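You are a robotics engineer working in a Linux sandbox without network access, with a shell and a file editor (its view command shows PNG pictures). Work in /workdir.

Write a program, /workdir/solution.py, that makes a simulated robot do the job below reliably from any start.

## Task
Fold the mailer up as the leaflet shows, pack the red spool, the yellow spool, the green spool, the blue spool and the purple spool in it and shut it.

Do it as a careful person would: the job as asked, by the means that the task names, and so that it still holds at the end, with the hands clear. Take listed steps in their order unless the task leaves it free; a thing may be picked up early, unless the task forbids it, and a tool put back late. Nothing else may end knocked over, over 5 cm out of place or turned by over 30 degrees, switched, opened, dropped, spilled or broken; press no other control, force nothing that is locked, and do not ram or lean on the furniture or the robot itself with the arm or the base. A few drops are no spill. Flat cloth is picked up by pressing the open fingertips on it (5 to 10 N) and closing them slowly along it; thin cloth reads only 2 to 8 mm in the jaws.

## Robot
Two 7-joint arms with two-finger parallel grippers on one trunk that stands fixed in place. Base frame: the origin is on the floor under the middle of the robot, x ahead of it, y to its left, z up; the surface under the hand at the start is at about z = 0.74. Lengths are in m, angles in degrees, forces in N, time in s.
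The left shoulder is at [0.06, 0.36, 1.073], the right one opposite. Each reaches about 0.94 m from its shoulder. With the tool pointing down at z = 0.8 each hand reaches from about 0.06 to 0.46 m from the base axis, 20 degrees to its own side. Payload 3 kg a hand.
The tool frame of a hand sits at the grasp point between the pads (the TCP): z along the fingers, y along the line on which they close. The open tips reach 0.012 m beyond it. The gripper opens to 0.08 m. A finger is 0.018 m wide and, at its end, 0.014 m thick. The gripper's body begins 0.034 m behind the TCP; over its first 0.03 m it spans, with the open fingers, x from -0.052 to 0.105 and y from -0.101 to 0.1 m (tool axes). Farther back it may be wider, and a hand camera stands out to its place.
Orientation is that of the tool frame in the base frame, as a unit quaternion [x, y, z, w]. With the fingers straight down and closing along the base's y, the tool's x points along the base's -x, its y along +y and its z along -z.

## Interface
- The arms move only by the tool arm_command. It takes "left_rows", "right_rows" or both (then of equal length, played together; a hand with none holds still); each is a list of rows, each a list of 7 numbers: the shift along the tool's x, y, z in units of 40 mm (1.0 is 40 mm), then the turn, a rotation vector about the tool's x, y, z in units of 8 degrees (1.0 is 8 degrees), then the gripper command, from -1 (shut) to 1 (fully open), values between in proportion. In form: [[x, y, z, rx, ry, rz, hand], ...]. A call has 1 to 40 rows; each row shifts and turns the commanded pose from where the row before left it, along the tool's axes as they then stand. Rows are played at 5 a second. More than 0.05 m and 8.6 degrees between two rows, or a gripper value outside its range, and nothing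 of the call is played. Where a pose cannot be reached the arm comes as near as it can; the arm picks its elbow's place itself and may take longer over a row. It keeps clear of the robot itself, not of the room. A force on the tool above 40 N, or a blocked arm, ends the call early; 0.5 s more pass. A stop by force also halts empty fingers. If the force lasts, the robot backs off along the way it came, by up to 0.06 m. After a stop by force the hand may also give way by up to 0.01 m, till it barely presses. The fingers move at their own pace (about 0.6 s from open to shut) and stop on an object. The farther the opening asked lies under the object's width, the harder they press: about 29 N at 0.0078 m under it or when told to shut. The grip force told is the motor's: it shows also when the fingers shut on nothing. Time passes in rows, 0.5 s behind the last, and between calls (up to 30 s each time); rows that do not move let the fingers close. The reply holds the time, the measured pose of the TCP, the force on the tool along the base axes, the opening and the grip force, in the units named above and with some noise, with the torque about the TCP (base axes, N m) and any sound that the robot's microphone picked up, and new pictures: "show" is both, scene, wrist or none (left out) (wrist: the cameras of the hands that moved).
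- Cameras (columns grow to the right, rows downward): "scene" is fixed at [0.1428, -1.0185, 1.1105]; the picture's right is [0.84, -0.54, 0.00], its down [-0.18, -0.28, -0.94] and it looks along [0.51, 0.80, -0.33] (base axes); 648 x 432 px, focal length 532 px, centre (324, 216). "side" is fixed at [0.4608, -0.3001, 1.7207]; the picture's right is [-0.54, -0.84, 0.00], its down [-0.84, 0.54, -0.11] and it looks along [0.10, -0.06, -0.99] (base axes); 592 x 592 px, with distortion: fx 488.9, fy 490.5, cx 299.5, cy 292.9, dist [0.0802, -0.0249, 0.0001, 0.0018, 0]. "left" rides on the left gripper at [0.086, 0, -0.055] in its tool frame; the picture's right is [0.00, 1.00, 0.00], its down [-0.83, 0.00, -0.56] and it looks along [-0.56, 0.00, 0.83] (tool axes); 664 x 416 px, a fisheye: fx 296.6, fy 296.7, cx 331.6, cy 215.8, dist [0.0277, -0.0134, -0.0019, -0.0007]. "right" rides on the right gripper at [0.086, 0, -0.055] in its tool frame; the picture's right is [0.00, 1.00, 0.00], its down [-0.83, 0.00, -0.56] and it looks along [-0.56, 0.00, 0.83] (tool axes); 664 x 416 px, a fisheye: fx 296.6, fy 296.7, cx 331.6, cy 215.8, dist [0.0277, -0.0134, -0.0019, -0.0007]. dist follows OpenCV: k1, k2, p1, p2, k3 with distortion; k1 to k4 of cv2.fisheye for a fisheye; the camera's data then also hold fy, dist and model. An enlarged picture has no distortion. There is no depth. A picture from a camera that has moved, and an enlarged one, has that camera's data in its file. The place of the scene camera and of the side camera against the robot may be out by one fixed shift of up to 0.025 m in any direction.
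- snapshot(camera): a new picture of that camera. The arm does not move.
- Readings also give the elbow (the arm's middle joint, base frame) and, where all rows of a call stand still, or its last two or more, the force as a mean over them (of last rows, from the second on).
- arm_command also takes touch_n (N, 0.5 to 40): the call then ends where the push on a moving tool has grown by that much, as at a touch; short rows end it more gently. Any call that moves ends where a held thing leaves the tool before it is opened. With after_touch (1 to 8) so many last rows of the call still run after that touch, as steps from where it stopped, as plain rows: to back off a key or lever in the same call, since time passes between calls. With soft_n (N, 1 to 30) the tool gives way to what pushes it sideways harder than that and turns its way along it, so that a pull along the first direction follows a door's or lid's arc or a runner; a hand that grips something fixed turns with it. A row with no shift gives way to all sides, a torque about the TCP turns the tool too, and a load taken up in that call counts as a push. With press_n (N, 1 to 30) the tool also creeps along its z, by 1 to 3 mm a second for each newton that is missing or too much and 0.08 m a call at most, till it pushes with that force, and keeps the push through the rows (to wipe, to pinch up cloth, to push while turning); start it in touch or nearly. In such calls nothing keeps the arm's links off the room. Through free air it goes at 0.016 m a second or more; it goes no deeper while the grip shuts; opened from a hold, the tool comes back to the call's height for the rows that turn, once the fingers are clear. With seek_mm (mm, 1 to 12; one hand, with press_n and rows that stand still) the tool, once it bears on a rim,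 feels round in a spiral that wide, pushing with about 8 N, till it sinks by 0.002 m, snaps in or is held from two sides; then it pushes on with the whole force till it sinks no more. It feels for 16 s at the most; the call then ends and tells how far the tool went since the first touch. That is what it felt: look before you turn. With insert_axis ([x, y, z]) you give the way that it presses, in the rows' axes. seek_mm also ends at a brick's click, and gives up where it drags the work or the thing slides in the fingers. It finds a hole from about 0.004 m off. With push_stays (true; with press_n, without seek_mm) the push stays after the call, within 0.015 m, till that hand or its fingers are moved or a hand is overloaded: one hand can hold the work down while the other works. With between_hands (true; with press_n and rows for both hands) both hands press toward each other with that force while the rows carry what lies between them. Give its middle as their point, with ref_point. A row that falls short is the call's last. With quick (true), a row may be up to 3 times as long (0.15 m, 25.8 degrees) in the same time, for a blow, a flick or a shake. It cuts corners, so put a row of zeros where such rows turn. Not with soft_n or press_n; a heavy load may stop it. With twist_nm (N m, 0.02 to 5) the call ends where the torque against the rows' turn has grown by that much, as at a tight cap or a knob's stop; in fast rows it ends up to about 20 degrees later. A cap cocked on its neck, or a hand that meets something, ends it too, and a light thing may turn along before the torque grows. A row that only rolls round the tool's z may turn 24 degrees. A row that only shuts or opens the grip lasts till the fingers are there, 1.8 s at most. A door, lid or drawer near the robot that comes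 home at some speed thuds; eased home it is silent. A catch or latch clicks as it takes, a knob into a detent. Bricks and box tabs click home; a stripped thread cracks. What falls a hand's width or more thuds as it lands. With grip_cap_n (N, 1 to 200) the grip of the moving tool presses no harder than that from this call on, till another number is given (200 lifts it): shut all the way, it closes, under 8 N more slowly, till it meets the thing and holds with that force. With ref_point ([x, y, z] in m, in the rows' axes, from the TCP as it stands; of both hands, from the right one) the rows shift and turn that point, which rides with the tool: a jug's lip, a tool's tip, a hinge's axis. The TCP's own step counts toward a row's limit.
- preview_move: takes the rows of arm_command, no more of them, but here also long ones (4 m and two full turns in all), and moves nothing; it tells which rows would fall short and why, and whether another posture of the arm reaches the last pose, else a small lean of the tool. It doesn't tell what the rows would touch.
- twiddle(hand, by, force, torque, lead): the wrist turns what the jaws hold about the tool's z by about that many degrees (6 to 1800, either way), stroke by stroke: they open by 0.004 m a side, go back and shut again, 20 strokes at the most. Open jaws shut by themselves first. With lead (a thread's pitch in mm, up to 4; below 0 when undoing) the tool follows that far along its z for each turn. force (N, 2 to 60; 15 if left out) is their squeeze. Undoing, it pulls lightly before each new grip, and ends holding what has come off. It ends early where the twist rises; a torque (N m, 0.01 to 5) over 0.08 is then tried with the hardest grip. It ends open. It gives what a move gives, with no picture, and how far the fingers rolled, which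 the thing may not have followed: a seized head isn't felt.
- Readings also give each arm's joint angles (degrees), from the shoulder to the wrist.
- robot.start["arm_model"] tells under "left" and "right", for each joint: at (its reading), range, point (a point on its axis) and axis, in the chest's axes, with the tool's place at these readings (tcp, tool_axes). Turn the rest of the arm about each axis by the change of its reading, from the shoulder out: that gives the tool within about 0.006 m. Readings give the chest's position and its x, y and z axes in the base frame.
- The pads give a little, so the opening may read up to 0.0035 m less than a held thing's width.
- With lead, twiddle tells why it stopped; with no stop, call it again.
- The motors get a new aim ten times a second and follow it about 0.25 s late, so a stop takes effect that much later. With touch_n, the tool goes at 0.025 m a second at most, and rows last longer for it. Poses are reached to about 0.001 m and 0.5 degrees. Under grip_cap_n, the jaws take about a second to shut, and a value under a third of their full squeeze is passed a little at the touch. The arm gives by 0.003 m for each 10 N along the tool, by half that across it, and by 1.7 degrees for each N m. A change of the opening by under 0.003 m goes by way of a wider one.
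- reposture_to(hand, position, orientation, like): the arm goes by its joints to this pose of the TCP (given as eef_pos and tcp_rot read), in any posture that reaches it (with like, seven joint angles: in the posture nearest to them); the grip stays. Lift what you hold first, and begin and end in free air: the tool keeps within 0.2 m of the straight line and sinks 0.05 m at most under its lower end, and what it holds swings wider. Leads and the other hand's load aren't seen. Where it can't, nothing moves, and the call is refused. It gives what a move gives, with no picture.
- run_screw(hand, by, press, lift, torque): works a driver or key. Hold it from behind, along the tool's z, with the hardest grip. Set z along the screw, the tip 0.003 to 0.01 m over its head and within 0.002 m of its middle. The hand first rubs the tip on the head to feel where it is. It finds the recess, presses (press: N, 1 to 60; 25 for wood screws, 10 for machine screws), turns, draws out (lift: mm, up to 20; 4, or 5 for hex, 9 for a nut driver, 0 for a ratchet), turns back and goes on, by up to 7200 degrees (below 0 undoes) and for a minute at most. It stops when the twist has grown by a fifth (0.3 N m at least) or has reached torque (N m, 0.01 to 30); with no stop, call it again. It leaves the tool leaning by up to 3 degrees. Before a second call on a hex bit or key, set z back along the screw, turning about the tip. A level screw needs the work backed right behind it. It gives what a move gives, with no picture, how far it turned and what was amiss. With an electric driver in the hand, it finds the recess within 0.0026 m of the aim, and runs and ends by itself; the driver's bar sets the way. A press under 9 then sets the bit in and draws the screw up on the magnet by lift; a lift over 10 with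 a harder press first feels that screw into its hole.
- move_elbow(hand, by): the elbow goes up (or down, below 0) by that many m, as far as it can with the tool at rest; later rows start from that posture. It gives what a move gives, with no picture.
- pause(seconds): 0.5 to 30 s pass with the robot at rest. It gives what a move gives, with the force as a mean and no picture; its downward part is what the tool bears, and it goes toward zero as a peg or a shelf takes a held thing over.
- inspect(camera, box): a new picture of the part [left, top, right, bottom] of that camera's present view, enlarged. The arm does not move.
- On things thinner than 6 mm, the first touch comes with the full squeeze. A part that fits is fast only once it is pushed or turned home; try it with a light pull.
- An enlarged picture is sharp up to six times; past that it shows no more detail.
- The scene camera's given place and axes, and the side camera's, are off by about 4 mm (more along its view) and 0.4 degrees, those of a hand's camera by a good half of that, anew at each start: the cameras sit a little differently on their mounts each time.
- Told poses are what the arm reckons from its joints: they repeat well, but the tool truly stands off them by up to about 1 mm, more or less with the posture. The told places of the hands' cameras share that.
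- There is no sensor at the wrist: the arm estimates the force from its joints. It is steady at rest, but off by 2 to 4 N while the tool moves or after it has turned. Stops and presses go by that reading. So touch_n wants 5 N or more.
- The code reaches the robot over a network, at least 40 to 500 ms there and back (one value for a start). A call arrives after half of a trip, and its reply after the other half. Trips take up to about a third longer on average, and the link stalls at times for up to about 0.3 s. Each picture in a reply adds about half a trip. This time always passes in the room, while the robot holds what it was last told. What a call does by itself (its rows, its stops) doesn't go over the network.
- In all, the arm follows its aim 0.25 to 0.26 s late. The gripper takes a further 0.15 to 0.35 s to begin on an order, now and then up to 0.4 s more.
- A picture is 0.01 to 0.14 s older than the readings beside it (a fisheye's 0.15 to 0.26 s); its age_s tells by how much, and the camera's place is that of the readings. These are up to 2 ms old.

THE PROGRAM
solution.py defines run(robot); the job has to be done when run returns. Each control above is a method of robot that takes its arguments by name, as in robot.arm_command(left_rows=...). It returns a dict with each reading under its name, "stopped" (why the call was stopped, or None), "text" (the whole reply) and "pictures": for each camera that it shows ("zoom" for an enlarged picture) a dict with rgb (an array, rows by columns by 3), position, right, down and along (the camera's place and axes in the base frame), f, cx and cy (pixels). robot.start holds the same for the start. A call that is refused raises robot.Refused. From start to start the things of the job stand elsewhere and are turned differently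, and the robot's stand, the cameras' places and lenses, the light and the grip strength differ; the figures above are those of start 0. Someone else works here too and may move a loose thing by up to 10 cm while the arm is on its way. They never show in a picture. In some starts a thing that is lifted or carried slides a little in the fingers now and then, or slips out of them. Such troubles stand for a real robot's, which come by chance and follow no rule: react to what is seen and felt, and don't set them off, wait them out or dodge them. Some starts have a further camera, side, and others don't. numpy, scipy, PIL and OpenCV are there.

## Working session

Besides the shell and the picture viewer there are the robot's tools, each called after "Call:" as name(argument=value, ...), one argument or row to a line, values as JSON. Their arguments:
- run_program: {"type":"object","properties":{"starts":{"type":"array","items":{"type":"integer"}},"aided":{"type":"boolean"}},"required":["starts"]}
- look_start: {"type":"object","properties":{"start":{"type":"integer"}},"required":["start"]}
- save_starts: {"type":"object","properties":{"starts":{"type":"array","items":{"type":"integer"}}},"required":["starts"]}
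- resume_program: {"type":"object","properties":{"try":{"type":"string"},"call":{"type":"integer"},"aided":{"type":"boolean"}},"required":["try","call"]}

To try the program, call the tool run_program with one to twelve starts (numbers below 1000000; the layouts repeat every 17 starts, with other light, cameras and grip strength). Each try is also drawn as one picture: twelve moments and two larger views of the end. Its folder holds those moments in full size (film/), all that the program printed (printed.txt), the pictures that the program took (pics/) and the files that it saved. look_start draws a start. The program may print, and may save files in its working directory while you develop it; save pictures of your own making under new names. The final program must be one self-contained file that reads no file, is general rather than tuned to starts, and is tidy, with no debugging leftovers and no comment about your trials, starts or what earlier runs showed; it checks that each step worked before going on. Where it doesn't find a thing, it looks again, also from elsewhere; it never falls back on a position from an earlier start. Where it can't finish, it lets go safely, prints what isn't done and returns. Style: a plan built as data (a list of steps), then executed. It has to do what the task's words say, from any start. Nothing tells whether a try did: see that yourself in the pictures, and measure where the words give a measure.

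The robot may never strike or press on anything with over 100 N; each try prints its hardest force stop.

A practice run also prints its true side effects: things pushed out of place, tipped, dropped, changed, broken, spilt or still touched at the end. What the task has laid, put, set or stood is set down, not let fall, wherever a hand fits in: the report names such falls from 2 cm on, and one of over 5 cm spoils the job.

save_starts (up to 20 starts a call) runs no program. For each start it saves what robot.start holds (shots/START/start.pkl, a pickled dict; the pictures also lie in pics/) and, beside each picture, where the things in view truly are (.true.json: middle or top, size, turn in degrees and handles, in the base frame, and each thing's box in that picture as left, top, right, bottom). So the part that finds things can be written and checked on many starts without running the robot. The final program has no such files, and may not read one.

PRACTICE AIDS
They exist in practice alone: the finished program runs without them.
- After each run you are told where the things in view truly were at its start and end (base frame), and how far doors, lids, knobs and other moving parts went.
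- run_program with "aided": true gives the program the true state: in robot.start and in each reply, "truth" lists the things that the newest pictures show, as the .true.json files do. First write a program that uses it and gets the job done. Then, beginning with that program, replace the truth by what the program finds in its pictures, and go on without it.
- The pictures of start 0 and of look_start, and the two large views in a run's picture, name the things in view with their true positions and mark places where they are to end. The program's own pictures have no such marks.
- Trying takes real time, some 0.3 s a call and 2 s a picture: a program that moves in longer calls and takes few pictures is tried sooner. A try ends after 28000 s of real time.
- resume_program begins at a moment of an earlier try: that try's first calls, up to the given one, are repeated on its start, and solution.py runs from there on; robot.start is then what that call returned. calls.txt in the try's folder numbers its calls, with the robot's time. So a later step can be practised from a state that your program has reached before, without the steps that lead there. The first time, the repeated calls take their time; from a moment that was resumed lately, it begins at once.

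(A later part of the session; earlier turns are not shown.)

```bash
cd /workdir && cat src/core.py src/model.py
```

```text
"""Fold a flat mailer into a box, pack five spools in it and shut it.

Lengths are in mm and angles in degrees. Heights are told from the table.
"""
from collections import namedtuple

import cv2
import numpy as np
from scipy.spatial.transform import Rotation

HANDS = ("left", "right")
OTHER = {"left": "right", "right": "left"}
SIDE = {"left": -1, "right": 1}
SHOULDER = {"left": (60, 360), "right": (60, -360)}
POSTURE = {"left": [40, 40, 0, 105, 0, 35, 0], "right": [0, 20, 0, 130, 0, 30, -45]}
NEAREST, FARTHEST = 272, 783          # reach from a shoulder with the fingers down
TABLE_Z = 740.0
TIP = 12.0                            # the fingertips stand this far beyond the TCP
FINGER_HALF = 9.0                     # half a finger's width
FINGER = 14.5                         # a finger's thickness at its end
FAST, BRISK, EASY, SLOW = 40.0, 22.0, 12.0, 4.5    # mm a row
ACROSS, UP = np.array([1.0, 0, 0]), np.array([0, 0, 1.0])


class Trouble(Exception):
    """A step could not be done."""


# ---------------------------------------------------------------- geometry

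def cos(a):
    return np.cos(np.radians(a))


def sin(a):
    return np.sin(np.radians(a))


def wrap(a):
    return (a + 180) % 360 - 180


def unit(vectors):
    return vectors / np.maximum(np.linalg.norm(vectors, axis=-1, keepdims=True), 1e-9)


def apart(p, q):
    """Distance along the table."""
    return np.hypot(p[0] - q[0], p[1] - q[1])


def turn(vector):
    return cv2.Rodrigues(np.radians(np.array(vector, float)))[0]


def tool_axes(yaw, lean):
    """Fingers down, turned by yaw from 'camera toward the robot', the wrist leaning along lean."""
    return turn([-lean[1], lean[0], 0]) @ turn(yaw * UP) @ np.diag([-1.0, 1.0, -1.0])


def aim(tip, yaw=0.0, lean=(0.0, 0.0), opening=0.0, pace=FAST):
    """An aim for a hand: the point between its fingertips, its yaw, lean and opening, and the pace."""
    return np.array([*tip, yaw, *lean, opening, pace], float)


def aim_along(tip, axes, near_yaw, opening, pace=FAST):
    """The aim with these tool axes; of its equal yaws, the one nearest to near_yaw."""
    back = -axes[:, 2]
    lean = unit(back[:2]) * np.degrees(np.arctan2(np.hypot(*back[:2]), back[2]))
    x = turn([lean[1], -lean[0], 0]) @ axes[:, 0]
    yaw = near_yaw + wrap(np.degrees(np.arctan2(-x[1], -x[0])) - near_yaw)
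    return aim(tip, yaw, lean, opening, pace)


def changed(a, z=None, opening=None, pace=None):
    a = a.copy()
    for index, value in ((2, z), (6, opening), (7, pace)):
        if value is not None:
            a[index] = value
    return a


def tcp_of(a):
    axes = tool_axes(a[3], a[4:6])
    return a[:3] - TIP * axes[:, 2], axes


def reaches(hand, point):
    distance = apart(point, SHOULDER[hand])
    return (NEAREST < distance) & (distance < FARTHEST)


class Frame:
    """The mailer's own axes: from the middle of its floor, y toward the lid, x to the right."""

    def __init__(self, x, y, heading):
        self.pose = np.array([x, y, heading], float)
        self.heading = heading
        self.origin = np.array([x, y, 0.0])
        self.axes = turn((heading - 90) * UP)

    def to_base(self, points):
        return self.origin + np.asarray(points, float) @ self.axes.T

    def from_base(self, points):
        return (points - self.origin) @ self.axes

    def aim(self, point, yaw, lean=(0, 0), opening=0.0, pace=FAST, contact=(0, 0)):
        """The aim that puts the fingertips' point contact (told for the upright hand) at point.

        The hand's camera stands toward the mailer's front at yaw 0, and to its right at yaw 90.
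        """
        lean = self.axes[:2, :2] @ lean
        offset = turn([-lean[1], lean[0], 0]) @ self.axes @ [*contact, 0]
        return aim(self.to_base(point) - offset, self.heading + yaw, lean, opening, pace)


# ---------------------------------------------------------------- the arms

class Arms:
    """Turns lists of aims into rows, and keeps the newest readings."""

    def __init__(self, robot):
        self.robot = robot
        self.reading = dict(robot.start)
        self.aim = {hand: aim([0, 0, 0], 55 * SIDE[hand], opening=self.opening(hand)) for hand in HANDS}
        self.trim(*HANDS)

    def note(self, reply):
        self.reading.update(reply)
        return reply

    def opening(self, hand):
        return 1000 * self.reading[hand + "_opening"]

    def force(self, hand):
        return np.array(self.reading[hand + "_wrist_force"])

    def measured(self, hand):
        """Where the hand is, as an aim."""
        axes = Rotation.from_quat(self.reading[hand + "_tcp_rot"]).as_matrix()
        tip = 1000 * np.array(self.reading[hand + "_eef_pos"]) + TIP * axes[:, 2] - TABLE_Z * UP
        return aim_along(tip, axes, self.aim[hand][3], self.aim[hand][6])

    def trim(self, *hands):
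        """In free air: take the measured pose as the commanded one, which cancels drift."""
        for hand in hands:
            self.aim[hand] = self.measured(hand)

    def move(self, paths):
        """Play {hand: [aim, ...]} together."""
        tracks = {hand: [self.aim[hand]] for hand in paths}
        for i in range(max(map(len, paths.values()))):
            goals = {hand: path[min(i, len(path) - 1)] for hand, path in paths.items()}
            count = max(self.row_count(tracks[hand][-1], goals[hand]) for hand in paths)
            for hand in paths:
                between = np.linspace(tracks[hand][-1], goals[hand], count + 1)[1:]
                tracks[hand] += [changed(a, opening=goals[hand][6]) for a in between]
        for first in range(0, max(map(len, tracks.values())) - 1, 40):
            parts = {hand: track[first:first + 41] for hand, track in tracks.items()}
            rows = {hand + "_rows": self.rows(part) for hand, part in parts.items()}
            reply = self.note(self.robot.arm_command(**rows))
            if reply["stopped"] or "out of reach" in reply["text"]:
                self.trim(*(HANDS if reply["stopped"] else parts))
                raise Trouble(reply["stopped"] or "a pose is out of reach")
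            for hand, part in parts.items():
                self.aim[hand] = changed(part[-1], pace=FAST)

    def go(self, hand, *aims):
        self.move({hand: aims})

    def travel(self, goals, over):
        """Take {hand: aim} there through free air, crossing no lower than over."""
        paths = {}
        for hand, goal in goals.items():
            now = self.aim[hand]
            paths[hand] = [changed(now, z=max(over, now[2])), changed(goal, z=max(over, goal[2]), pace=FAST), goal]
        self.move(paths)
        self.trim(*goals)

    @staticmethod
    def row_count(a, b):
        rows = max(1, np.linalg.norm(b[:3] - a[:3]) / b[7], np.linalg.norm(b[3:6] - a[3:6]) / 7.6)
        return int(np.ceil(rows))

    @staticmethod
    def rows(track):
        rows = []
        for a, b in zip(track, track[1:]):
            (p, axes), (q, next_axes) = tcp_of(a), tcp_of(b)
            twist = Rotation.from_matrix(axes.T @ next_axes).as_rotvec(degrees=True)
            rows.append([float(v) for v in (*axes.T @ (q - p) / 40, *twist / 8, np.clip(b[6] / 40 - 1, -1, 1))])
        return rows

    def flipped(self, hand):
        return abs(self.reading[hand + "_joint angles"][4]) > 85

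    def unwind(self, hand):
        """In free air: turn a wrist that has flipped over back to its usual side."""
        self.note(self.robot.reposture_to(hand=hand, position=self.reading[hand + "_eef_pos"],
                                          orientation=self.reading[hand + "_tcp_rot"], like=POSTURE[hand]))
        self.trim(hand)

    def wait(self, seconds):
        self.note(self.robot.pause(seconds=seconds))


# ---------------------------------------------------------------- the mailer's shape

CARD = 2.8            # its thickness
Panel = namedtuple("Panel", "parent crease out outline")    # in the flat blank, in the mailer's axes


def mirrored(*right_half):
    return [*right_half, *((-x, y) for x, y in reversed(right_half))]


def side_panels(hand):
    s, side = SIDE[hand], hand + " side"
    panels = {
        "side": ("floor", (91.5, 0), (1, 0), [(91.5, -63.2), (136.5, -63.2), (136.5, 63.2), (91.5, 63.2)]),
        "back ear": (side, (0, 63.2), (0, 1), [(94.6, 63.2), (134.7, 63.2), (134.7, 95.5), (125, 115), (94.6, 115)]),
        "front ear": (side, (0, -63.2), (0, -1),
                      [(94.6, -122.6), (125, -122.6), (134.7, -102.5), (134.7, -63.2), (94.6, -63.2)]),
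        "wing": ("lid", (87, 0), (1, 0), [(87, 117.5), (95, 119), (110, 134), (124.3, 158), (124.3, 213), (87, 227)]),
    }
    return {f"{hand} {name}": Panel(parent, *(np.multiply(points, (s, 1)) for points in shape))
            for name, (parent, *shape) in panels.items()}


PANELS = {
    "floor": Panel(None, None, None, mirrored((91.5, -66.5), (91.5, 66.5))),
    "front wall": Panel("floor", (0, -66.5), (0, -1), mirrored((93, -111.6), (93, -66.5))),
    "wall top": Panel("front wall", (0, -111.6), (0, -1), mirrored((88.5, -118.5), (88.5, -111.6))),
    "inner wall": Panel("wall top", (0, -118.5), (0, -1),
                        mirrored((33, -162), (34, -165), (67, -165), (68, -162), (86, -162), (88.5, -118.5))),
    "back wall": Panel("floor", (0, 66.5), (0, 1), mirrored((93, 66.5), (93, 112))),
    "lid": Panel("back wall", (0, 112), (0, 1), mirrored((87, 112), (87, 235))),
    "flap": Panel("lid", (0, 235), (0, 1), mirrored((82.5, 235), (71, 271))),
    **side_panels("left"),
    **side_panels("right"),
}
MIDDLE = np.array([0, 53.0, 0])       # of the flat blank

SLOTS = [[(s * 32, -58.5), (s * 68.5, -58.5), (s * 68.5, -62.7), (s * 32, -62.7)] for s in (-1, 1)]
CREASES = list(PANELS)[1:]
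FINE = 4              # cells to the mm in the blank's map


def blank_map():
    """Which panel lies where in the flat blank (counted from 1), from (-140, -170) on."""
    cells = np.zeros((445 * FINE, 280 * FINE), np.uint8)
    outlines = [*enumerate((panel.outline for panel in PANELS.values()), 1), *((0, slot) for slot in SLOTS)]
    for number, outline in outlines:
        cv2.fillPoly(cells, [np.int32(np.round(np.add(outline, (140, 170)) * FINE))], number)
    return cells


def edge_marks(spacing=6):
    """Points along all edges of the flat panels, on both faces: panel, place, and the edge's direction."""
    marks = []
    for index, outline in [*enumerate(panel.outline for panel in PANELS.values()), *((0, slot) for slot in SLOTS)]:
        for p, q in zip(np.array(outline), np.roll(outline, -1, 0)):
            count = int(apart(p, q) / spacing)
            marks += [(index, *(p + (q - p) * (i + 0.5) / count), z, *unit(q - p), 0)
                      for i in range(count) for z in (0, CARD)]
    marks = np.array(marks)
    return marks[:, 0].astype(int), marks[:, 1:4], marks[:, 4:]


BLANK_MAP = blank_map()
MARK_PANEL, MARK_PLACE, MARK_ALONG = edge_marks()


class Shape:
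    """The mailer in space, for a state: x, y, heading and the angles of its creases."""

    def __init__(self, state):
        frame = Frame(*state[:3])
        placed = {"floor": (frame.axes, frame.origin)}
        for name, angle in zip(CREASES, state[3:]):
            parent, crease, out, _ = PANELS[name]
            (axes, origin), hinge = placed[parent], np.array([*crease, CARD / 2])
            folded = axes @ turn([angle * out[1], -angle * out[0], 0])
            placed[name] = folded, origin + (axes - folded) @ hinge
        self.axes, self.origins = map(np.array, zip(*placed.values()))
        self.marks = np.einsum("nij,nj->ni", self.axes[MARK_PANEL], MARK_PLACE) + self.origins[MARK_PANEL]

    def directions(self):
        return np.einsum("nij,nj->ni", self.axes[MARK_PANEL], MARK_ALONG)

    def depth(self, eye, points):
        """How far it is from the eye to the card, in the direction of each point."""
        rays, nearest = unit(points - eye), np.full(len(points), np.inf)
        for number, (axes, origin) in enumerate(zip(self.axes, self.origins), 1):
            start, ways = (eye - origin) @ axes, rays @ axes
            for face in (0, CARD):
                far = (face - start[2]) / (ways[:, 2] + 1e-12)
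                column = np.clip((start[0] + far * ways[:, 0] + 140) * FINE + 0.5, 0, 280 * FINE - 1).astype(int)
                row = np.clip((start[1] + far * ways[:, 1] + 170) * FINE + 0.5, 0, 445 * FINE - 1).astype(int)
                nearest = np.where((BLANK_MAP[row, column] == number) & (0 < far) & (far < nearest), far, nearest)
        return nearest


# ---------------------------------------------------------------- the table

CELL = 4
GRID = np.stack(np.mgrid[200:1000:CELL, -820:300:CELL, 0:1], -1)[:, :, 0].astype(float)
BLANK = mirrored((88, -165), (135, -122), (137, 115), (125, 213), (71, 271))    # a line round the flat blank


def cell_of(point):
    return tuple(np.clip(np.round((point[:2] - GRID[0, 0, :2]) / CELL), 0, np.subtract(GRID.shape[:2], 1)).astype(int))


def cover(frame, *outlines):
    """The table's cells under these outlines, which are told in the mailer's axes."""
    cells = np.zeros(GRID.shape[:2], np.uint8)
    for outline in outlines:
        corners = (frame.to_base([(x, y, 0) for x, y in outline]) - GRID[0, 0]) / CELL
        cv2.fillPoly(cells, [np.int32(corners[:, 1::-1].round())], 1)
    return cells > 0


def room_from(cells):
    """For each of the table's cells, how far it is from these."""
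    return cv2.distanceTransform(np.uint8(~cells), cv2.DIST_L2, 5) * CELL


def distance_from(point):
    return apart(np.moveaxis(GRID, -1, 0), point)
```

```bash
cd /workdir && cat src/eyes.py src/carry.py
```

```text
# ---------------------------------------------------------------- seeing

# Tints, as (log red/green, log green/blue) against that of the table's wood.
TINTS = {"wood": (0, 0), "grey": (-0.17, -0.27), "red": (0.38, -0.25), "yellow": (0.02, 0.26),
         "green": (-0.33, -0.18), "blue": (-0.25, -0.51), "purple": (-0.01, -0.5)}
# The gripper's parts besides its fingers, as boxes in its tool axes: body, plug, camera, wrist.
HAND_BOXES = [((-30, -104, -100), (30, 104, -30)), ((-56, -36, -85), (-28, 36, -42)),
              ((40, -24, -95), (110, 24, -38)), ((-65, -65, -330), (65, 65, -100))]


class View:
    """A hand camera's picture, with the places of that camera and of the two hands."""

    def __init__(self, hand, picture, hands, wood=None):
        self.hand, self.picture, self.hands = hand, picture, hands
        rgb = np.float32(picture["rgb"])
        self.light = cv2.GaussianBlur(rgb.min(2), (0, 0), 0.7)
        tint = -np.diff(np.log(cv2.GaussianBlur(rgb, (0, 0), 1.3) + 4), axis=2)
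        middle = tint[20:280:3, 120:540:3].reshape(-1, 2)
        warm = middle.sum(1) > np.percentile(middle.sum(1), 85) - 0.2
        self.wood = np.median(middle[warm], 0) if wood is None else wood
        self.kind = np.uint8(np.argmin([np.sum((tint - np.float32(self.wood + t)) ** 2, 2) for t in TINTS.values()], 0))
        self.mount(np.zeros(6))

    def mount(self, error):
        """Set the camera's place, given its shift and turn on its mount."""
        told = np.c_[self.picture["right"], self.picture["down"], self.picture["along"]]
        self.eye = 1000 * np.array(self.picture["position"]) - TABLE_Z * UP + told @ error[:3]
        self.axes = told @ turn(error[3:])

    def project(self, points):
        lens, seen = self.picture, (points - self.eye) @ self.axes
        off = np.hypot(seen[..., 0], seen[..., 1]) + 1e-9
        angle = np.minimum(np.arctan2(off, seen[..., 2]), 1.5)
        bent = angle * np.polyval([*lens["dist"][::-1], 1], angle ** 2)
        return seen[..., :2] * (bent / off)[..., None] * (lens["f"], lens["fy"]) + (lens["cx"], lens["cy"])

    def frames(self, pixels, margin=6):
        """Whether these pixels lie in the picture and in the fisheye's circle."""
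        lens, height = self.picture, len(self.light)
        inside = np.hypot(pixels[..., 0] - lens["cx"], pixels[..., 1] - lens["cy"]) < lens["cx"] - 8 - margin
        return inside & (pixels[..., 1] > margin) & (pixels[..., 1] < height - margin)

    def shows(self, points, *kinds):
        """Whether the picture has one of these tints at each of the points."""
        pixels = self.project(points)
        framed = self.frames(pixels, 2)
        column, row = np.moveaxis((pixels * framed[..., None] + 0.5).astype(int), -1, 0)
        return framed & np.isin(list(TINTS), kinds)[self.kind[row, column]]

    def hidden(self, points):
        """Whether a hand stands between the camera and each of the points."""
        hidden = np.zeros(len(points), bool)
        for hand, pose in self.hands.items():
            (tcp, axes), gap = tcp_of(pose), pose[6] / 2
            boxes = [((-11, s * (gap - 2), back), (11, s * (gap + thick), front))
                     for s in (-1, 1) for thick, back, front in ((17, -8, 14), (27, -36, -8))]
            start, ways = (self.eye - tcp) @ axes, (points - self.eye) @ axes + 1e-9
            for box in boxes + HAND_BOXES[:1 if hand == self.hand else None]:
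                crossings = (np.array(box)[:, None] - start) / ways
                hidden |= np.maximum(crossings.min(0).max(1), 0) < np.minimum(crossings.max(0).min(1), 1)
        return hidden


Edges = namedtuple("Edges", "marks across pixels offsets noise")


def find_edges(view, shape, reach):
    """Seek the card's outline within reach mm of where the shape has it.

    Gives the marks on that outline, and for each the way across it in the picture, where it was found,
    how many pixels off that is (infinite for none), and how many pixels off it may well be.
    """
    marks = np.flatnonzero(view.frames(view.project(shape.marks)))
    points = shape.marks[marks]
    far = np.linalg.norm(points - view.eye, axis=1)
    pixel = far / view.picture["f"]
    out = unit(np.cross(points - view.eye, shape.directions()[marks]))
    depths = np.array([shape.depth(view.eye, points + s * 0.4 * out) for s in (-1, 1)])
    out[depths[0] > depths[1]] *= -1
    keep = np.flatnonzero((abs(depths.min(0) - far) < 8) & np.isinf(depths.max(0)))
    keep = keep[np.isinf(shape.depth(view.eye, (points + 3.5 * pixel[:, None] * out)[keep])) & ~view.hidden(points[keep])]
    marks, points, out, pixel = marks[keep], points[keep], out[keep], pixel[keep]
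    pixels = view.project(points)
    across = unit(view.project(points + out) - pixels)
    if not len(marks):
        return Edges(marks, across, pixels, pixel, pixel)

    limit = np.clip(reach / pixel, 2.5, 24)[:, None]
    steps = np.arange(-27, 27.1, 0.5)
    lines = np.float32(pixels[:, None] + steps[:, None] * across[:, None])
    light = cv2.remap(view.light, lines, None, cv2.INTER_LINEAR, borderMode=cv2.BORDER_REPLICATE)
    drop = np.roll(light, 2, 1) - np.roll(light, -2, 1)
    contrast = np.log((np.roll(light, 5, 1) + 8) / (np.roll(light, -5, 1) + 8))
    before, after = np.roll(drop, 1, 1), np.roll(drop, -1, 1)
    peaks = (drop >= before) & (drop > after) & (abs(steps) <= limit) & (contrast > 0.25)
    best = np.arange(len(marks)), np.argmax(peaks * drop / (1 + (steps / limit) ** 2), 1)
    offsets = steps[best[1]] + 0.25 * (after - before)[best] / np.maximum(2 * drop - before - after, 1e-6)[best]
    offsets = np.where(peaks[best], offsets, 0)
    return Edges(marks, across, pixels + offsets[:, None] * across, np.where(peaks[best], offsets, np.inf),
                 np.hypot(0.5, 0.4 / pixel))


def fit(views, state, mounts, doubt, mount_doubt=0.0):
    """Fit the mailer's state, and the cameras' mounts, to the outlines in these views.

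    doubt tells how far off each number of the state may be. Also gives the share of the outline that was found.
    """
    prior = np.r_[state, mounts["left"], mounts["right"]]
    doubt = np.r_[doubt, np.tile(np.multiply(mount_doubt, (2, 2, 3, 0.3, 0.3, 0.3)), 2)]
    guess, nudges = prior.copy(), np.diag(doubt)[doubt > 0]

    def unpack(numbers):
        errors = dict(zip(HANDS, numbers[-12:].reshape(2, 6)))
        for view in views:
            view.mount(errors[view.hand])
        return numbers[:-12], errors

    def misses(numbers):
        marks = Shape(unpack(numbers)[0]).marks
        return np.concatenate([np.sum((e.pixels - view.project(marks[e.marks])) * e.across, 1) / e.noise
                               for view, e in zip(views, edges)])

    for reach in (10, 7, 4, 2.5, 2):
        shape = Shape(unpack(guess)[0])
        edges = [find_edges(view, shape, reach) for view in views]
        found, miss = np.concatenate([np.isfinite(e.offsets) for e in edges]), misses(guess)
        slopes = np.array([(miss - misses(guess + 0.01 * nudge)) / 0.01 for nudge in nudges]).T
        gone, step = (guess - prior)[doubt > 0] / doubt[doubt > 0], np.zeros(len(nudges))
        for tolerance in (reach * 1.5, reach, reach / 2, reach / 2):
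            weighted = slopes.T * found / (1 + ((miss - slopes @ step) / tolerance) ** 2) / 6
            step = np.linalg.solve(weighted @ slopes + np.eye(len(step)), weighted @ miss - gone)
        guess += step @ nudges
    agreement = np.sum(found & (abs(misses(guess)) < 2.5)) / max(len(found), 30)
    return *unpack(guess), agreement


def search(views, state, span):
    """The poses within span of the state's at which the mailer best covers card, with bare wood round it."""
    frame, shape = Frame(*state[:3]), Shape(state)
    inside = frame.from_base(shape.marks[::14])
    cells = np.stack(np.mgrid[-200:200:12, -220:320:12, 0:1], -1).reshape(-1, 3)
    gap = np.linalg.norm(cells[:, None] - frame.from_base(shape.marks[::4]), axis=2).min(1)
    around = cells[(gap > 6) & (gap < 30)][::2]
    outside = [around[np.isinf(shape.depth(view.eye, frame.to_base(around)))] for view in views]

    def merit(poses):
        def placed(points):
            c, s = cos(poses[:, 2:] - 90), sin(poses[:, 2:] - 90)
            x, y, z = points.T
            return np.stack([poses[:, :1] + c * x - s * y, poses[:, 1:2] + s * x + c * y, 0 * c + z], -1)

        return sum(view.shows(placed(inside), "grey").sum(1) - view.shows(placed(ring), "grey").sum(1)
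                   for view, ring in zip(views, outside))

    def lattice(middle, half, step):
        axes = [m + s * np.arange(-(h // s), h // s + 1) for m, h, s in zip(middle, half, step)]
        return np.stack(np.meshgrid(*axes), -1).reshape(-1, 3)

    coarse = np.array([30, 30, 15])
    poses = lattice(state[:3], span, coarse)
    merits, best = merit(poses).astype(float), []
    for _ in range(4):
        pose = poses[np.argmax(merits)]
        merits[(np.hypot(*(poses - pose)[:, :2].T) < 70) & (abs(wrap(poses[:, 2] - pose[2])) < 40)] = -np.inf
        for part in (2, 4, 8):
            near = lattice(pose, 2 * coarse / part, coarse / part)
            pose = near[np.argmax(merit(near))]
        best.append(pose)
    return best


def find_spools(views, colours):
    """Where the spools of these colours stand, of those that are seen."""
    radius = np.hypot(*np.mgrid[-10:11, -10:11]) * CELL
    disc, ring = radius < 17, (radius > 28) & (radius < 38)
    pattern = np.float32(disc / disc.sum() - 1.5 * ring / ring.sum())
    patch = np.stack(np.mgrid[-34:35, -34:35, 0:1], -1).reshape(-1, 3)
    middles, places = GRID + 11 * UP, {}
    for colour in colours:
        sightings = []
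        for view in views:
            likeness = cv2.filter2D(np.float32(view.shows(middles, colour)), -1, pattern)
            if likeness.max() > 0.55:
                points = middles.reshape(-1, 3)[np.argmax(likeness)] + patch
                middle = points[view.shows(points, colour)].mean(0)
                sightings.append((likeness.max() - apart(middle, view.eye) / view.eye[2] / 4, *middle[:2]))
        if sightings:
            places[colour] = np.array(max(sightings)[1:])
    return places


def find_clutter(views, known):
    """The table's cells that aren't seen to be bare, leaving out the known ones and small stains."""
    bare = known | np.any([view.shows(GRID, "wood") for view in views], 0)
    block = cv2.getStructuringElement(cv2.MORPH_ELLIPSE, (11, 11))
    return cv2.morphologyEx(cv2.medianBlur(np.uint8(~bare), 5), cv2.MORPH_OPEN, block) > 0


# ---------------------------------------------------------------- moving spools

def grip_yaw(job, hand, colour, wanted):
    """The yaw near wanted at which the open fingers have room on both sides of the spool."""
    taken = job.cluttered | job.spool_cells(but=colour)
    if job.angles["front wall"] > 45:
        taken |= cover(job.frame, PANELS["floor"].outline)
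    room, place = room_from(taken), job.spools[colour]

    def merit(yaw):
        fingers = [room[cell_of(place + reach * np.array([-sin(yaw), cos(yaw)]))] for reach in (-44, 44)]
        return min(*fingers, 26) - abs(yaw - wanted) / 30

    return max(SIDE[hand] * np.arange(-15, 121, 15), key=merit)


def pick(job, hand, colour, yaw):
    """Look at a spool from close above it, and take it."""
    arms = job.arms
    for _ in range(4):
        place = job.spools[colour]
        arms.travel({hand: aim((*place, 75), grip_yaw(job, hand, colour, yaw), opening=64)}, 75)
        job.require(colour in job.look_at_spools(hand), f"the {colour} spool isn't to be seen")
        if apart(place, job.spools[colour]) < 12:
            break
    over = aim((*job.spools[colour], 40), arms.aim[hand][3], opening=64)
    arms.go(hand, over, changed(over, z=6, pace=EASY), *[changed(over, z=6, opening=12)] * 4)
    require_held(job, hand, colour)


def require_held(job, hand, colour):
    job.require(17 < job.arms.opening(hand) < 46, f"the {colour} spool isn't in the jaws")


def put(job, hand, colour, way, goal):
    """Carry the spool by way of these aims, set it down at the aim goal and let go."""
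    arms = job.arms
    height = way[-1][2]
    arms.go(hand, changed(arms.aim[hand], z=way[0][2], pace=BRISK), *(changed(a, opening=12) for a in way))
    require_held(job, hand, colour)
    goal = changed(goal, opening=12, pace=SLOW)
    arms.go(hand, changed(goal, z=goal[2] + 12, pace=BRISK), goal, *[changed(goal, opening=45)] * 3,
            changed(goal, z=max(height, 75), opening=45, pace=BRISK))


def park(job, colour, needed):
    """Set a spool down at the nearest free place off the needed cells."""
    place = job.spools[colour]
    hand = "left" if reaches("left", place) and place[1] > job.frame.origin[1] else "right"
    cells = np.moveaxis(GRID, -1, 0)
    on_table = (cells[0] > job.spot.origin[0] - 55) & (cells[1] > min(y for _, y in job.spools.values()) - 8)
    free = (on_table & reaches(hand, cells) & (reaches("left", cells) | (cells[1] < job.spot.origin[1]))
            & (room_from(needed) > 40) & (room_from(job.cluttered | job.spool_cells(but=colour)) > 58))
    job.require(free.any(), f"there is no free place for the {colour} spool")
    goal = GRID[free][np.argmin(distance_from(place)[free])]
    job.arms.travel({OTHER[hand]: ASIDE[OTHER[hand]]}, OVER_TRAY)
    pick(job, hand, colour, 45 * SIDE[hand])
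    goal = aim(goal + 6 * UP, job.arms.aim[hand][3])
    put(job, hand, colour, [changed(goal, z=54)], goal)
    job.spools[colour] = goal[:2]
    job.look_at_spools(hand)


def pack(job, colour, x, y, yaw):
    """Put a spool at its place in the box."""
    place = job.spools[colour]
    hand = "left" if reaches("left", place) and job.frame.from_base([*place, 0])[0] < 0 else "right"
    s = SIDE[hand]
    pick(job, hand, colour, s * yaw)
    way = [job.frame.aim((s * 205, -10, 64), s * yaw), job.frame.aim((x, y, 64), s * yaw)]
    put(job, hand, colour, way, job.frame.aim((x, y, 6 + CARD), s * yaw))
    seen = job.look_at_spools(hand)
    job.look(hand)
    job.arms.go(hand, job.frame.aim((s * 240, -10, 80), s * yaw, opening=64))
    job.require(colour in seen and job.is_packed(colour), f"the {colour} spool isn't in the box")


# ---------------------------------------------------------------- moving the blank

ASIDE = {"left": aim((450, 250, OVER_LID), -55, opening=70), "right": aim((430, -620, OVER_LID), 55, opening=70)}
WORK_ROOM = mirrored((160, -66), (160, 240), (80, 288))    # what folding needs free of tall things
HAND_ROOM = [(-165, -265), (165, -265), (165, 190), (245, 190), (245, 500), (-165, 500)]    # ... and of spools

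# Where a hand can bear on the flat blank's edge: the point, the yaw that faces it, and the opening.
Touch = namedtuple("Touch", "point yaw opening")
GRIPS = [(Touch((-136.5, 0), -90, 70), Touch((136.5, 0), 90, 70)),
         (Touch((-87.2, -143), -90, 0), Touch((87.2, -143), 90, 0)),
         (Touch((0, -165), 0, 76), Touch((0, 271), 180, 76))]
SHOVES = [Touch((s * 136, 44), s * 90, 70) for s in (-1, 1)]


def choose_spot(job):
    """Where both hands reach all round the blank, and nothing stands in their way."""
    def cost(frame):
        stretch = apart(frame.to_base((-45, 215, 0)), SHOULDER["left"])
        return (np.sum(cover(frame, WORK_ROOM) & job.cluttered) * 6 + max(0, stretch - 868) * 5
                + np.linalg.norm((frame.pose - (495, -200, 4)) * (1, 0.5, 3)))

    return min((Frame(x, y, heading) for x in range(435, 506, 10) for y in range(-320, -179, 10)
                for heading in (-4, 0, 4, 8)), key=cost)


def touching(frame, hand, touch, gap=0, z=0.7, pace=FAST):
    out = np.array([sin(touch.yaw), -cos(touch.yaw)])
    yaw = 90 * SIDE[hand] + wrap(frame.heading + touch.yaw - 90 * SIDE[hand])
    return aim(frame.to_base((*touch.point + (FINGER_HALF + gap) * out, z)), yaw, opening=touch.opening, pace=pace)


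def can_grip(frame, grip):
    aims = {hand: touching(frame, hand, touch) for hand, touch in grip.items()}
    return all(reaches(hand, a) and abs(a[3] - 90 * SIDE[hand]) < 52 for hand, a in aims.items())


def way_between(start, goal, cluttered):
    """The blank's poses on its way. It goes toward the robot first; a wide turn is made where it has room."""
    swing = (goal.heading - start.heading + 130) % 360 - 130
    first = np.array([*start.to_base(MIDDLE)[:2], start.heading])
    last = np.array([*goal.to_base(MIDDLE)[:2], start.heading + swing])
    if abs(swing) > 55:
        cramped = np.maximum(0, 255 - room_from(cluttered & (GRID[..., 0] > 480)))
        pivot = GRID.reshape(-1, 3)[np.argmin(distance_from((515, -220)) + 5 * cramped), :2]
        stops = [first, (*pivot, first[2]), (*pivot, last[2]), last]
    else:
        stops = [first, (min(first[0], last[0]), (first[1] + last[1]) / 2, first[2] + swing / 3), last]
    poses = [first]
    for stop in stops[1:]:
        poses += list(np.linspace(poses[-1], stop, int(np.linalg.norm((stop - poses[-1]) / (11, 11, 3))) + 2)[1:])
    return [Frame(*Frame(*pose).to_base(-MIDDLE)[:2], pose[2]) for pose in poses]


def plan_carries(frame, goal, cluttered):
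    """The grips that bring the blank to the goal, each with the poses that it takes it through.

    Where the left hand can't reach the blank, the right hand shoves it over.
    """
    carries = []
    while len(carries) < 5 and (apart(frame.origin, goal.origin) > 9 or abs(wrap(frame.heading - goal.heading)) > 3):
        way = way_between(frame, goal, cluttered)
        grips = [dict(zip(HANDS, pair[::order])) for pair in GRIPS for order in (1, -1)]
        lengths = [next((i for i, pose in enumerate(way) if not can_grip(pose, grip)), len(way)) for grip in grips]
        if max(lengths) > 2:
            carries.append((grips[np.argmax(lengths)], way[:max(lengths)]))
        else:
            touch = min(SHOVES, key=lambda shove: frame.to_base((*shove.point, 0))[1])
            way = [Frame(*frame.to_base(-far * sin(touch.yaw) * ACROSS)[:2], frame.heading) for far in range(0, 57, 8)]
            carries.append(({"right": touch}, way))
        frame = carries[-1][1][-1]
    return carries


def bring_blank(job):
    """Slide the blank to the work spot between the two hands, after setting aside the spools in its way."""
    arms = job.arms
    job.spot = choose_spot(job)
    for _ in range(20):
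        carries = plan_carries(job.frame, job.spot, job.cluttered)
        needed = cover(job.spot, HAND_ROOM)
        for grip, way in carries:
            for pose in way:
                needed |= cover(pose, BLANK)
                for hand, touch in grip.items():
                    needed |= distance_from(touching(pose, hand, touch, -15)) < 55
        room = room_from(needed)
        in_the_way = [colour for colour, place in job.spools.items() if room[cell_of(place)] < 27]
        if in_the_way:
            park(job, max(in_the_way, key=lambda colour: job.spools[colour][1]), needed)
            continue
        if not carries:
            return
        grip, way = carries[0]
        arms.travel({**ASIDE, **{hand: touching(way[0], hand, touch, 8, 90) for hand, touch in grip.items()}}, 75)
        job.look(*grip)
        error = job.frame.pose - way[0].pose
        if np.hypot(*error[:2]) > 10 or abs(wrap(error[2])) > 3:
            continue
        way = [Frame(*pose.pose + error * part) for pose, part in zip(way, np.linspace(1, 0, len(way)))]
        arms.travel({hand: touching(way[0], hand, touch, 8, 8) for hand, touch in grip.items()}, 0)
        arms.move({hand: [touching(way[0], hand, touch, 8, pace=SLOW), touching(way[0], hand, touch, -2, pace=3),
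                          *(touching(pose, hand, touch, -2) for pose in way),
                          touching(way[-1], hand, touch, 7, pace=SLOW), touching(way[-1], hand, touch, 8, 90)]
                   for hand, touch in grip.items()})
        job.frame = way[-1]
        job.look(*grip)
    raise Trouble("the blank doesn't come to the work spot")
```

```bash
cd /workdir && cat src/fold.py
```

```text
# ---------------------------------------------------------------- folding the tray

OVER_TRAY, OVER_LID = 65, 215         # safe heights for the fingertips


def hold(job, hand, x, y, other, lean=12):
    """Press the card on the table with one hand, while the other hand goes to the aim other."""
    s = SIDE[hand]
    over = job.frame.aim((s * x, y, 12), 90 * s, (lean * s, 0), pace=BRISK, contact=(FINGER_HALF * s, 0))
    job.arms.travel({hand: over, OTHER[hand]: other}, OVER_TRAY)
    job.arms.go(hand, changed(over, z=over[2] - 17, pace=SLOW))


def fold_side(job, hand):
    """Catch the side's edge with a fingertip, lift it, then get under it and push it well past upright."""
    arms, s, name, length = job.arms, SIDE[hand], hand + " side", 45

    def at(out, z, pace=EASY):
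        return job.frame.aim((s * (91.5 + out), 0, z), 90 * s, pace=pace, contact=(-s * FINGER_HALF, 0))

    hold(job, OTHER[hand], 55, 0, at(length + 7, OVER_TRAY, FAST))
    job.look(hand, loose=[name])
    if job.angles[name] < 15:
        arms.travel({hand: at(length + 7, 6, BRISK)}, 0)
        bite = length - 5
        arms.go(hand, at(length + 4, -0.3, SLOW),
                *(at(bite * cos(a), bite * sin(a) - 0.3, SLOW) for a in (0, *range(0, 56, 5))),
                *(at((length + 5) * cos(a), length * sin(a) - 5) for a in (43, 27)))
    arms.go(hand, at(length + 5, 3),
            *(at((length - 2) * cos(a), length * sin(a) - 10) for a in range(20, 91, 10)),
            *(at(35 * cos(a) + 1.4 * sin(a), 1.4 + 35 * sin(a) - 1.4 * cos(a)) for a in np.linspace(97, 142, 7)))
    arms.wait(4)
    arms.go(hand, *(at(35 * cos(a), 35 * sin(a)) for a in (120, 100, 80, 50)), at(length, OVER_TRAY, FAST))
    job.look(hand, loose=[name], expect={name: 79})
    job.require(job.angles[name] > 45, f"the {name} doesn't stand")


# How an ear is swept: its end of the side, where the finger pushes it, how far the hand turns with it and leans
# away from it, how far it is swept, for how long, and where it springs back to.
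Sweep = namedtuple("Sweep", "end radius z follow lean angle seconds rest")
SWEEPS = {"back": Sweep(1, 43, 18, 0, 12, 165, 2, 90), "front": Sweep(-1, 35, 14, 50, 8, 124, 0.5, 62)}


def fold_ears(job, hand):
    """Sweep a side's two ears round their corners, pushing low down so that the side stays upright."""
    arms, s = job.arms, SIDE[hand]
    ears = {f"{hand} {end} ear": sweep for end, sweep in SWEEPS.items()}

    def at(sweep, a, z=None, pace=EASY):
        e, turned = sweep.end, np.clip(a, 0, sweep.follow)
        inward, outward = sweep.radius * sin(a) - 1.4 * cos(a), sweep.radius * cos(a) + 1.4 * sin(a)
        corner = turn(s * e * turned * UP) @ [s * FINGER_HALF * np.clip((a - turned - 90) / 20, -1, 1), -e * FINGER, 0]
        lean = s * np.interp(a, [70, 130], [13, 0]), e * sweep.lean
        return job.frame.aim((s * (91.5 - inward), e * (63.2 + outward), z or sweep.z), s * (90 + e * turned), lean,
                             pace=pace, contact=corner[:2])

    beside = job.frame.aim((s * 115, 0, 95), s * 90)
    hold(job, OTHER[hand], 68, 0, beside)
    job.look(hand)
    for name, sweep in ears.items():
        arms.travel({hand: at(sweep, -27, pace=BRISK)}, 72)
        arms.go(hand, *(at(sweep, a) for a in np.linspace(0, sweep.angle, 8)))
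        arms.wait(sweep.seconds)
        arms.go(hand, *(at(sweep, a) for a in np.linspace(sweep.angle, 45, 5)[1:]), at(sweep, 45, 72, FAST))
    arms.go(hand, beside)
    job.look(*HANDS, loose=list(ears), expect={name: sweep.rest for name, sweep in ears.items()})
    for name, sweep in ears.items():
        job.require(job.angles[name] > sweep.rest - 30, f"the {name} isn't folded in")


def unwind_wrists(job):
    """Work near a shoulder can turn that wrist over, which shortens the arm's reach."""
    arms = job.arms
    for hand in filter(arms.flipped, HANDS):
        arms.travel({OTHER[hand]: ASIDE[OTHER[hand]]}, OVER_TRAY)
        arms.go(hand, aim((350, -330 * SIDE[hand], 130), 90 * SIDE[hand], (-12, 0)))
        arms.unwind(hand)


def lift_front(job):
    """Lift the blank's front edge once, so that it stays off the table."""
    arms, length = job.arms, 95.5

    def at(out, z, pace=SLOW):
        return job.frame.aim((-15, -66.5 - out, z), -90, pace=pace, contact=(0, FINGER))

    hold(job, "right", 60, 35, at(length + 8, OVER_TRAY, FAST), lean=0)
    job.look("left", loose=["front wall"])
    if job.angles["front wall"] < 6:
        arms.travel({"left": at(length + 7, 6, BRISK)}, 0)
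        arc = [(length - 5 - 0.08 * a, a) for a in (0, *range(0, 61, 3))]
        arms.go("left", at(length + 4, -0.3), *(at(r * cos(a), r * sin(a) - 0.3, 6 if a else SLOW) for r, a in arc),
                *(at((length + 8) * cos(a), length * sin(a) - 5, EASY) for a in (50, 35, 20)),
                at(length + 12, OVER_TRAY, FAST))
        job.look("left", loose=["front wall"], expect={"front wall": 12, "wall top": 12})
    job.require(job.angles["front wall"] > 6, "the front wall lies flat")


def roll_front(job):
    """Curl the front over the ears with one finger, and pinch the inner wall against the outer one."""
    arms = job.arms

    def leading(y, z, opening=50, pace=8):
        return job.frame.aim((0, y - FINGER - opening / 2, z), -90, opening=opening, pace=pace)

    def trailing(y, z, opening, pace=SLOW):
        return job.frame.aim((0, y + opening / 2, z), -90, opening=opening, pace=pace)

    hold(job, "right", 75, 100, leading(-185, OVER_TRAY, pace=FAST))
    job.look("left")
    curl = (-165, 18), (-157, 20), (-147, 40), (-130, 58), (-114, 68), (-95, 74), (-80, 78), (-66, 79), (-45, 75)
    arms.go("left", leading(-185, 18, pace=BRISK), *(leading(*point) for point in curl))
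    job.look(*HANDS, expect={"front wall": 79, "wall top": 46, "inner wall": 12,
                             "left front ear": 88, "right front ear": 88})
    down = (-73, 49, 38), (-72, 40, 38), (-68.5, 28, 38), (-68, 21, 31), (-68, 7, 31)
    arms.go("left", leading(-28, 64, pace=SLOW), leading(-22, 53, pace=SLOW), *(trailing(*point) for point in down))
    for _ in range(3):
        arms.go("left", *[trailing(-69, 7, 24)] * 3, *[trailing(-65, 6, 0)] * 4)
        if arms.opening("left") < 11.5:
            break
    thickness = arms.opening("left")
    arms.go("left", *[trailing(-78, 9, 30)] * 3, trailing(-78, OVER_TRAY, 30, BRISK))
    job.require(7 < thickness < 11.5, "the inner wall isn't rolled in")


def seat_front(job):
    """Press on the rolled wall till its tabs are home in the floor's slots."""
    arms = job.arms

    def at(z, pace=SLOW):
        return job.frame.aim((0, -62, z), -90, pace=pace)

    arms.travel({"left": at(OVER_TRAY, FAST)}, OVER_TRAY)
    job.look("left", expect={name: 90 for name in TRAY})
    arms.go("left", at(54, EASY), at(38))
    height = arms.measured("left")[2]
    arms.go("left", at(OVER_TRAY, EASY))
    job.require(45 < height < 49.8, "the front wall isn't seated")


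TRAY = ["front wall", "wall top", "inner wall",
        *(f"{hand} {name}" for hand in HANDS for name in ("side", "front ear", "back ear"))]


# ---------------------------------------------------------------- folding the lid

def raise_lid(job):
    """Tip the tray by its front wall, so that a finger gets under the lid, and swing the lid up."""
    arms = job.arms

    def wall(z, opening=0, tilt=0, pace=SLOW):
        point = -40, -67.9 + 4.8 * cos(tilt) - z * sin(tilt), z * cos(tilt) + 4.8 * sin(tilt)
        return job.frame.aim(point, -90, (0, -tilt), opening, pace)

    def under(a, x=56, pace=20):
        point = x, 66.5 + 180 * cos(a) + FINGER * min(1, a / 50), 180 * sin(a)
        return job.frame.aim(point, 90, (38, 0), pace=pace, contact=(-FINGER_HALF, 0))

    arms.travel({"left": wall(70, 34, pace=FAST), "right": under(17, 112, FAST)}, OVER_TRAY)
    job.look("left")
    arms.travel({"left": wall(8, 34, pace=BRISK)}, 0)
    arms.go("left", wall(5, 34), *[wall(5)] * 5, *(wall(5, tilt=a) for a in np.linspace(0, 17, 9)))
    arms.go("right", under(17, pace=EASY))
    arms.move({"right": [under(a) for a in np.linspace(18, 32, 9)],
               "left": [*(wall(5, tilt=a) for a in np.linspace(17, 0, 9)), wall(-5)]})
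    arms.go("right", *(under(a) for a in range(35, 111, 5)))
    arms.wait(2.5)
    arms.go("right", *(under(a) for a in range(100, 44, -11)), under(45, 170, FAST))
    arms.go("left", wall(5), *[wall(5, 34)] * 3, wall(70, 34, pace=BRISK))
    view_lid(job, expect={"back wall": 50, "lid": 7})
    job.require(job.angles["back wall"] > 28, "the back wall isn't up")


def view_lid(job, **options):
    """Look at the open box from both sides."""
    job.arms.travel({hand: job.frame.aim((SIDE[hand] * 170, 70, OVER_LID), SIDE[hand] * 50, opening=60)
                     for hand in HANDS}, 0)
    job.look(*HANDS, loose=["back wall", "lid"], **options)


def lid_axes(back, lid):
    """The middle of the lid's hinge, the way out along the lid, and the way its inside faces."""
    out = np.array([0, cos(back + lid), sin(back + lid)])
    return np.array([0, 66.5 + 45.5 * cos(back), 1.4 + 45.5 * sin(back)]), out, np.cross(ACROSS, out)


class Fold(namedtuple("Fold", "frame point along out inward slant yaw")):
    """A crease in the air: a point of it, its direction, the way out along the flat panel and the way it folds."""

    def aim(self, angle, radius, opening, ahead=0.0, pace=EASY):
        """Jaws astride the panel as it stands at this angle, reaching in at a slant from the crease's end."""
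        panel = self.out * cos(angle) + self.inward * sin(angle)
        normal = self.inward * cos(angle) - self.out * sin(angle)
        z = -self.along * cos(self.slant) - panel * sin(self.slant)
        x = panel * cos(self.slant) - self.along * sin(self.slant)
        tip = self.frame.to_base(self.point + radius * panel + ahead * normal)
        return aim_along(tip, self.frame.axes @ np.c_[x, np.cross(z, x), z], self.yaw, opening, pace)

    def swing(self, start, end):
        return [self.aim(a, 26, 0) for a in np.linspace(start, end, abs(end - start) // 7 + 2)[1:]]


def fold_wings_and_flap(job):
    """Crease the wings and the flap, one hand at a time, while the other hand steadies the lid by a wing."""
    arms = job.arms
    hinge, out, inward = lid_axes(job.angles["back wall"], job.angles["lid"])
    wings = {hand: Fold(job.frame, hinge + 80 * out + 87 * s * ACROSS, out, s * ACROSS, inward, 55, 30 * s)
             for hand, s in SIDE.items()}
    flap = Fold(job.frame, hinge + 123 * out + 48 * ACROSS, ACROSS, out, inward, 55, -20)

    def let_go(hand):
        return [*[wings[hand].aim(0, -16, 34, 9)] * 3, wings[hand].aim(0, 55, 34, 9)]

    arms.move({hand: [wing.aim(0, 70, 60, pace=FAST), wing.aim(0, 26, 60), *[wing.aim(0, 26, 0)] * 5]
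               for hand, wing in wings.items()})
    job.require(min(map(arms.opening, HANDS)) > 1, "a wing isn't in the jaws")
    for hand in ("right", "left"):
        wing = wings[hand]
        arms.go(hand, *wing.swing(0, 112))
        arms.wait(2)
        arms.go(hand, *wing.swing(112, 66), *[wing.aim(66, 26, 25)] * 3, wing.aim(66, 55, 25),
                *(wing.aim(a, 55, 34, 9) for a in np.linspace(66, 0, 10)[1:]),
                wing.aim(0, 25, 34, 9), wing.aim(0, -16, 34, 9, 6), *[wing.aim(0, -16, 9, 3.5)] * 5)
    over = let_go("right")[-1]
    over[:3] += 95 * job.frame.axes @ out
    arms.go("right", *let_go("right"), changed(over, pace=FAST), flap.aim(0, 62, 44, pace=FAST), flap.aim(0, 26, 44),
            *[flap.aim(0, 26, 0)] * 5)
    job.require(arms.opening("right") > 1, "the flap isn't in the jaws")
    arms.go("right", *flap.swing(0, 104))
    arms.go("right", *flap.swing(104, 55))
    arms.go("left", *let_go("left"))
    arms.go("right", *[flap.aim(55, 26, 25)] * 3, flap.aim(55, 75, 25))
    view_lid(job, expect={"left wing": 96, "right wing": 96, "flap": 54})


# ---------------------------------------------------------------- shutting

def shut(job):
    """Swing the lid over with the right hand, tuck the flap in with the left, and press the lid home."""
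    arms, jaw_line = job.arms, np.array([-sin(15), cos(15)])

    def behind(back, lid, along, pace=EASY, opening=80):
        """The front finger against the outside of the lid."""
        hinge, out, inward = lid_axes(back, lid)
        return job.frame.aim(hinge + along * out - 3 * inward + 32 * ACROSS, 105, 25 * jaw_line, opening, pace,
                             contact=-(opening / 2 + FINGER) * jaw_line)

    def astride(ajar, gap, above=0, pace=SLOW):
        """The front finger on the lid, the rear finger gap behind the back wall."""
        z = 48.4 + (68.5 - gap) * np.tan(np.radians(ajar)) + above
        return job.frame.aim((29, gap, z), 105, 25 * jaw_line, 80, pace, contact=-40 * jaw_line)

    def steady(z, pace, y=-68):
        return job.frame.aim((-108, y, z), 0, (0, -37), 80, pace)

    def tuck(ajar, droop, along=27, pace=SLOW):
        y = 66.5 - 123 * cos(ajar) - along * cos(droop) - 1.4 * sin(droop)
        z = 46.9 + 123 * sin(ajar) - along * sin(droop) + 1.4 * cos(droop)
        return job.frame.aim((-15, y, z), 0, (0, -23), 76, pace, contact=(0, FINGER_HALF))

    view_lid(job)
    resting = job.angles["back wall"], job.angles["lid"], 110
    start = behind(*resting, FAST, 0)
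    start[:3] += job.frame.axes @ [0, 32, 0]
    arms.travel({"right": changed(start, z=OVER_LID), "left": steady(56, BRISK)}, 85)
    arms.go("left", steady(40, SLOW))
    arms.go("right", start, *(behind(*stage, 20, 0) for stage in np.linspace(resting, (85, 14, 97), 7)),
            *[behind(85, 14, 97, FAST)] * 3, *(behind(90, lid, 90) for lid in np.linspace(15, 53, 8)))
    arms.go("left", steady(52, SLOW, -72), steady(60, BRISK, -110), job.frame.aim((-15, -112, 75), 0, (0, -23), 76))
    arms.trim("left")
    job.look("left", expect={"back wall": 91, "lid": 50})
    arms.go("right", astride(30, 4), astride(20, 4), astride(20, 0))
    arms.go("left", tuck(21, 0, 42, EASY), *(tuck(21, droop) for droop in range(5, 96, 15)))
    arms.move({"left": [tuck(17, 98, 25), tuck(13, 102, 19)], "right": [astride(16, 0), astride(11, 0)]})
    arms.go("left", job.frame.aim((-15, -100, 60), 0, (0, -23), 76, EASY))
    arms.go("right", astride(10, 3), astride(3, 3))
    job.require(arms.force("right")[2] < 18, "the flap stands on the front wall")
    arms.go("right", astride(0, 4, -2))
    arms.wait(3)
    arms.go("right", astride(0, 6, 10), astride(0, 10, 70, BRISK))
    view_lid(job, expect={"back wall": 88, "lid": 92, "flap": 88})
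    job.require(job.angles["back wall"] + job.angles["lid"] > 175, "the lid stands ajar")
```

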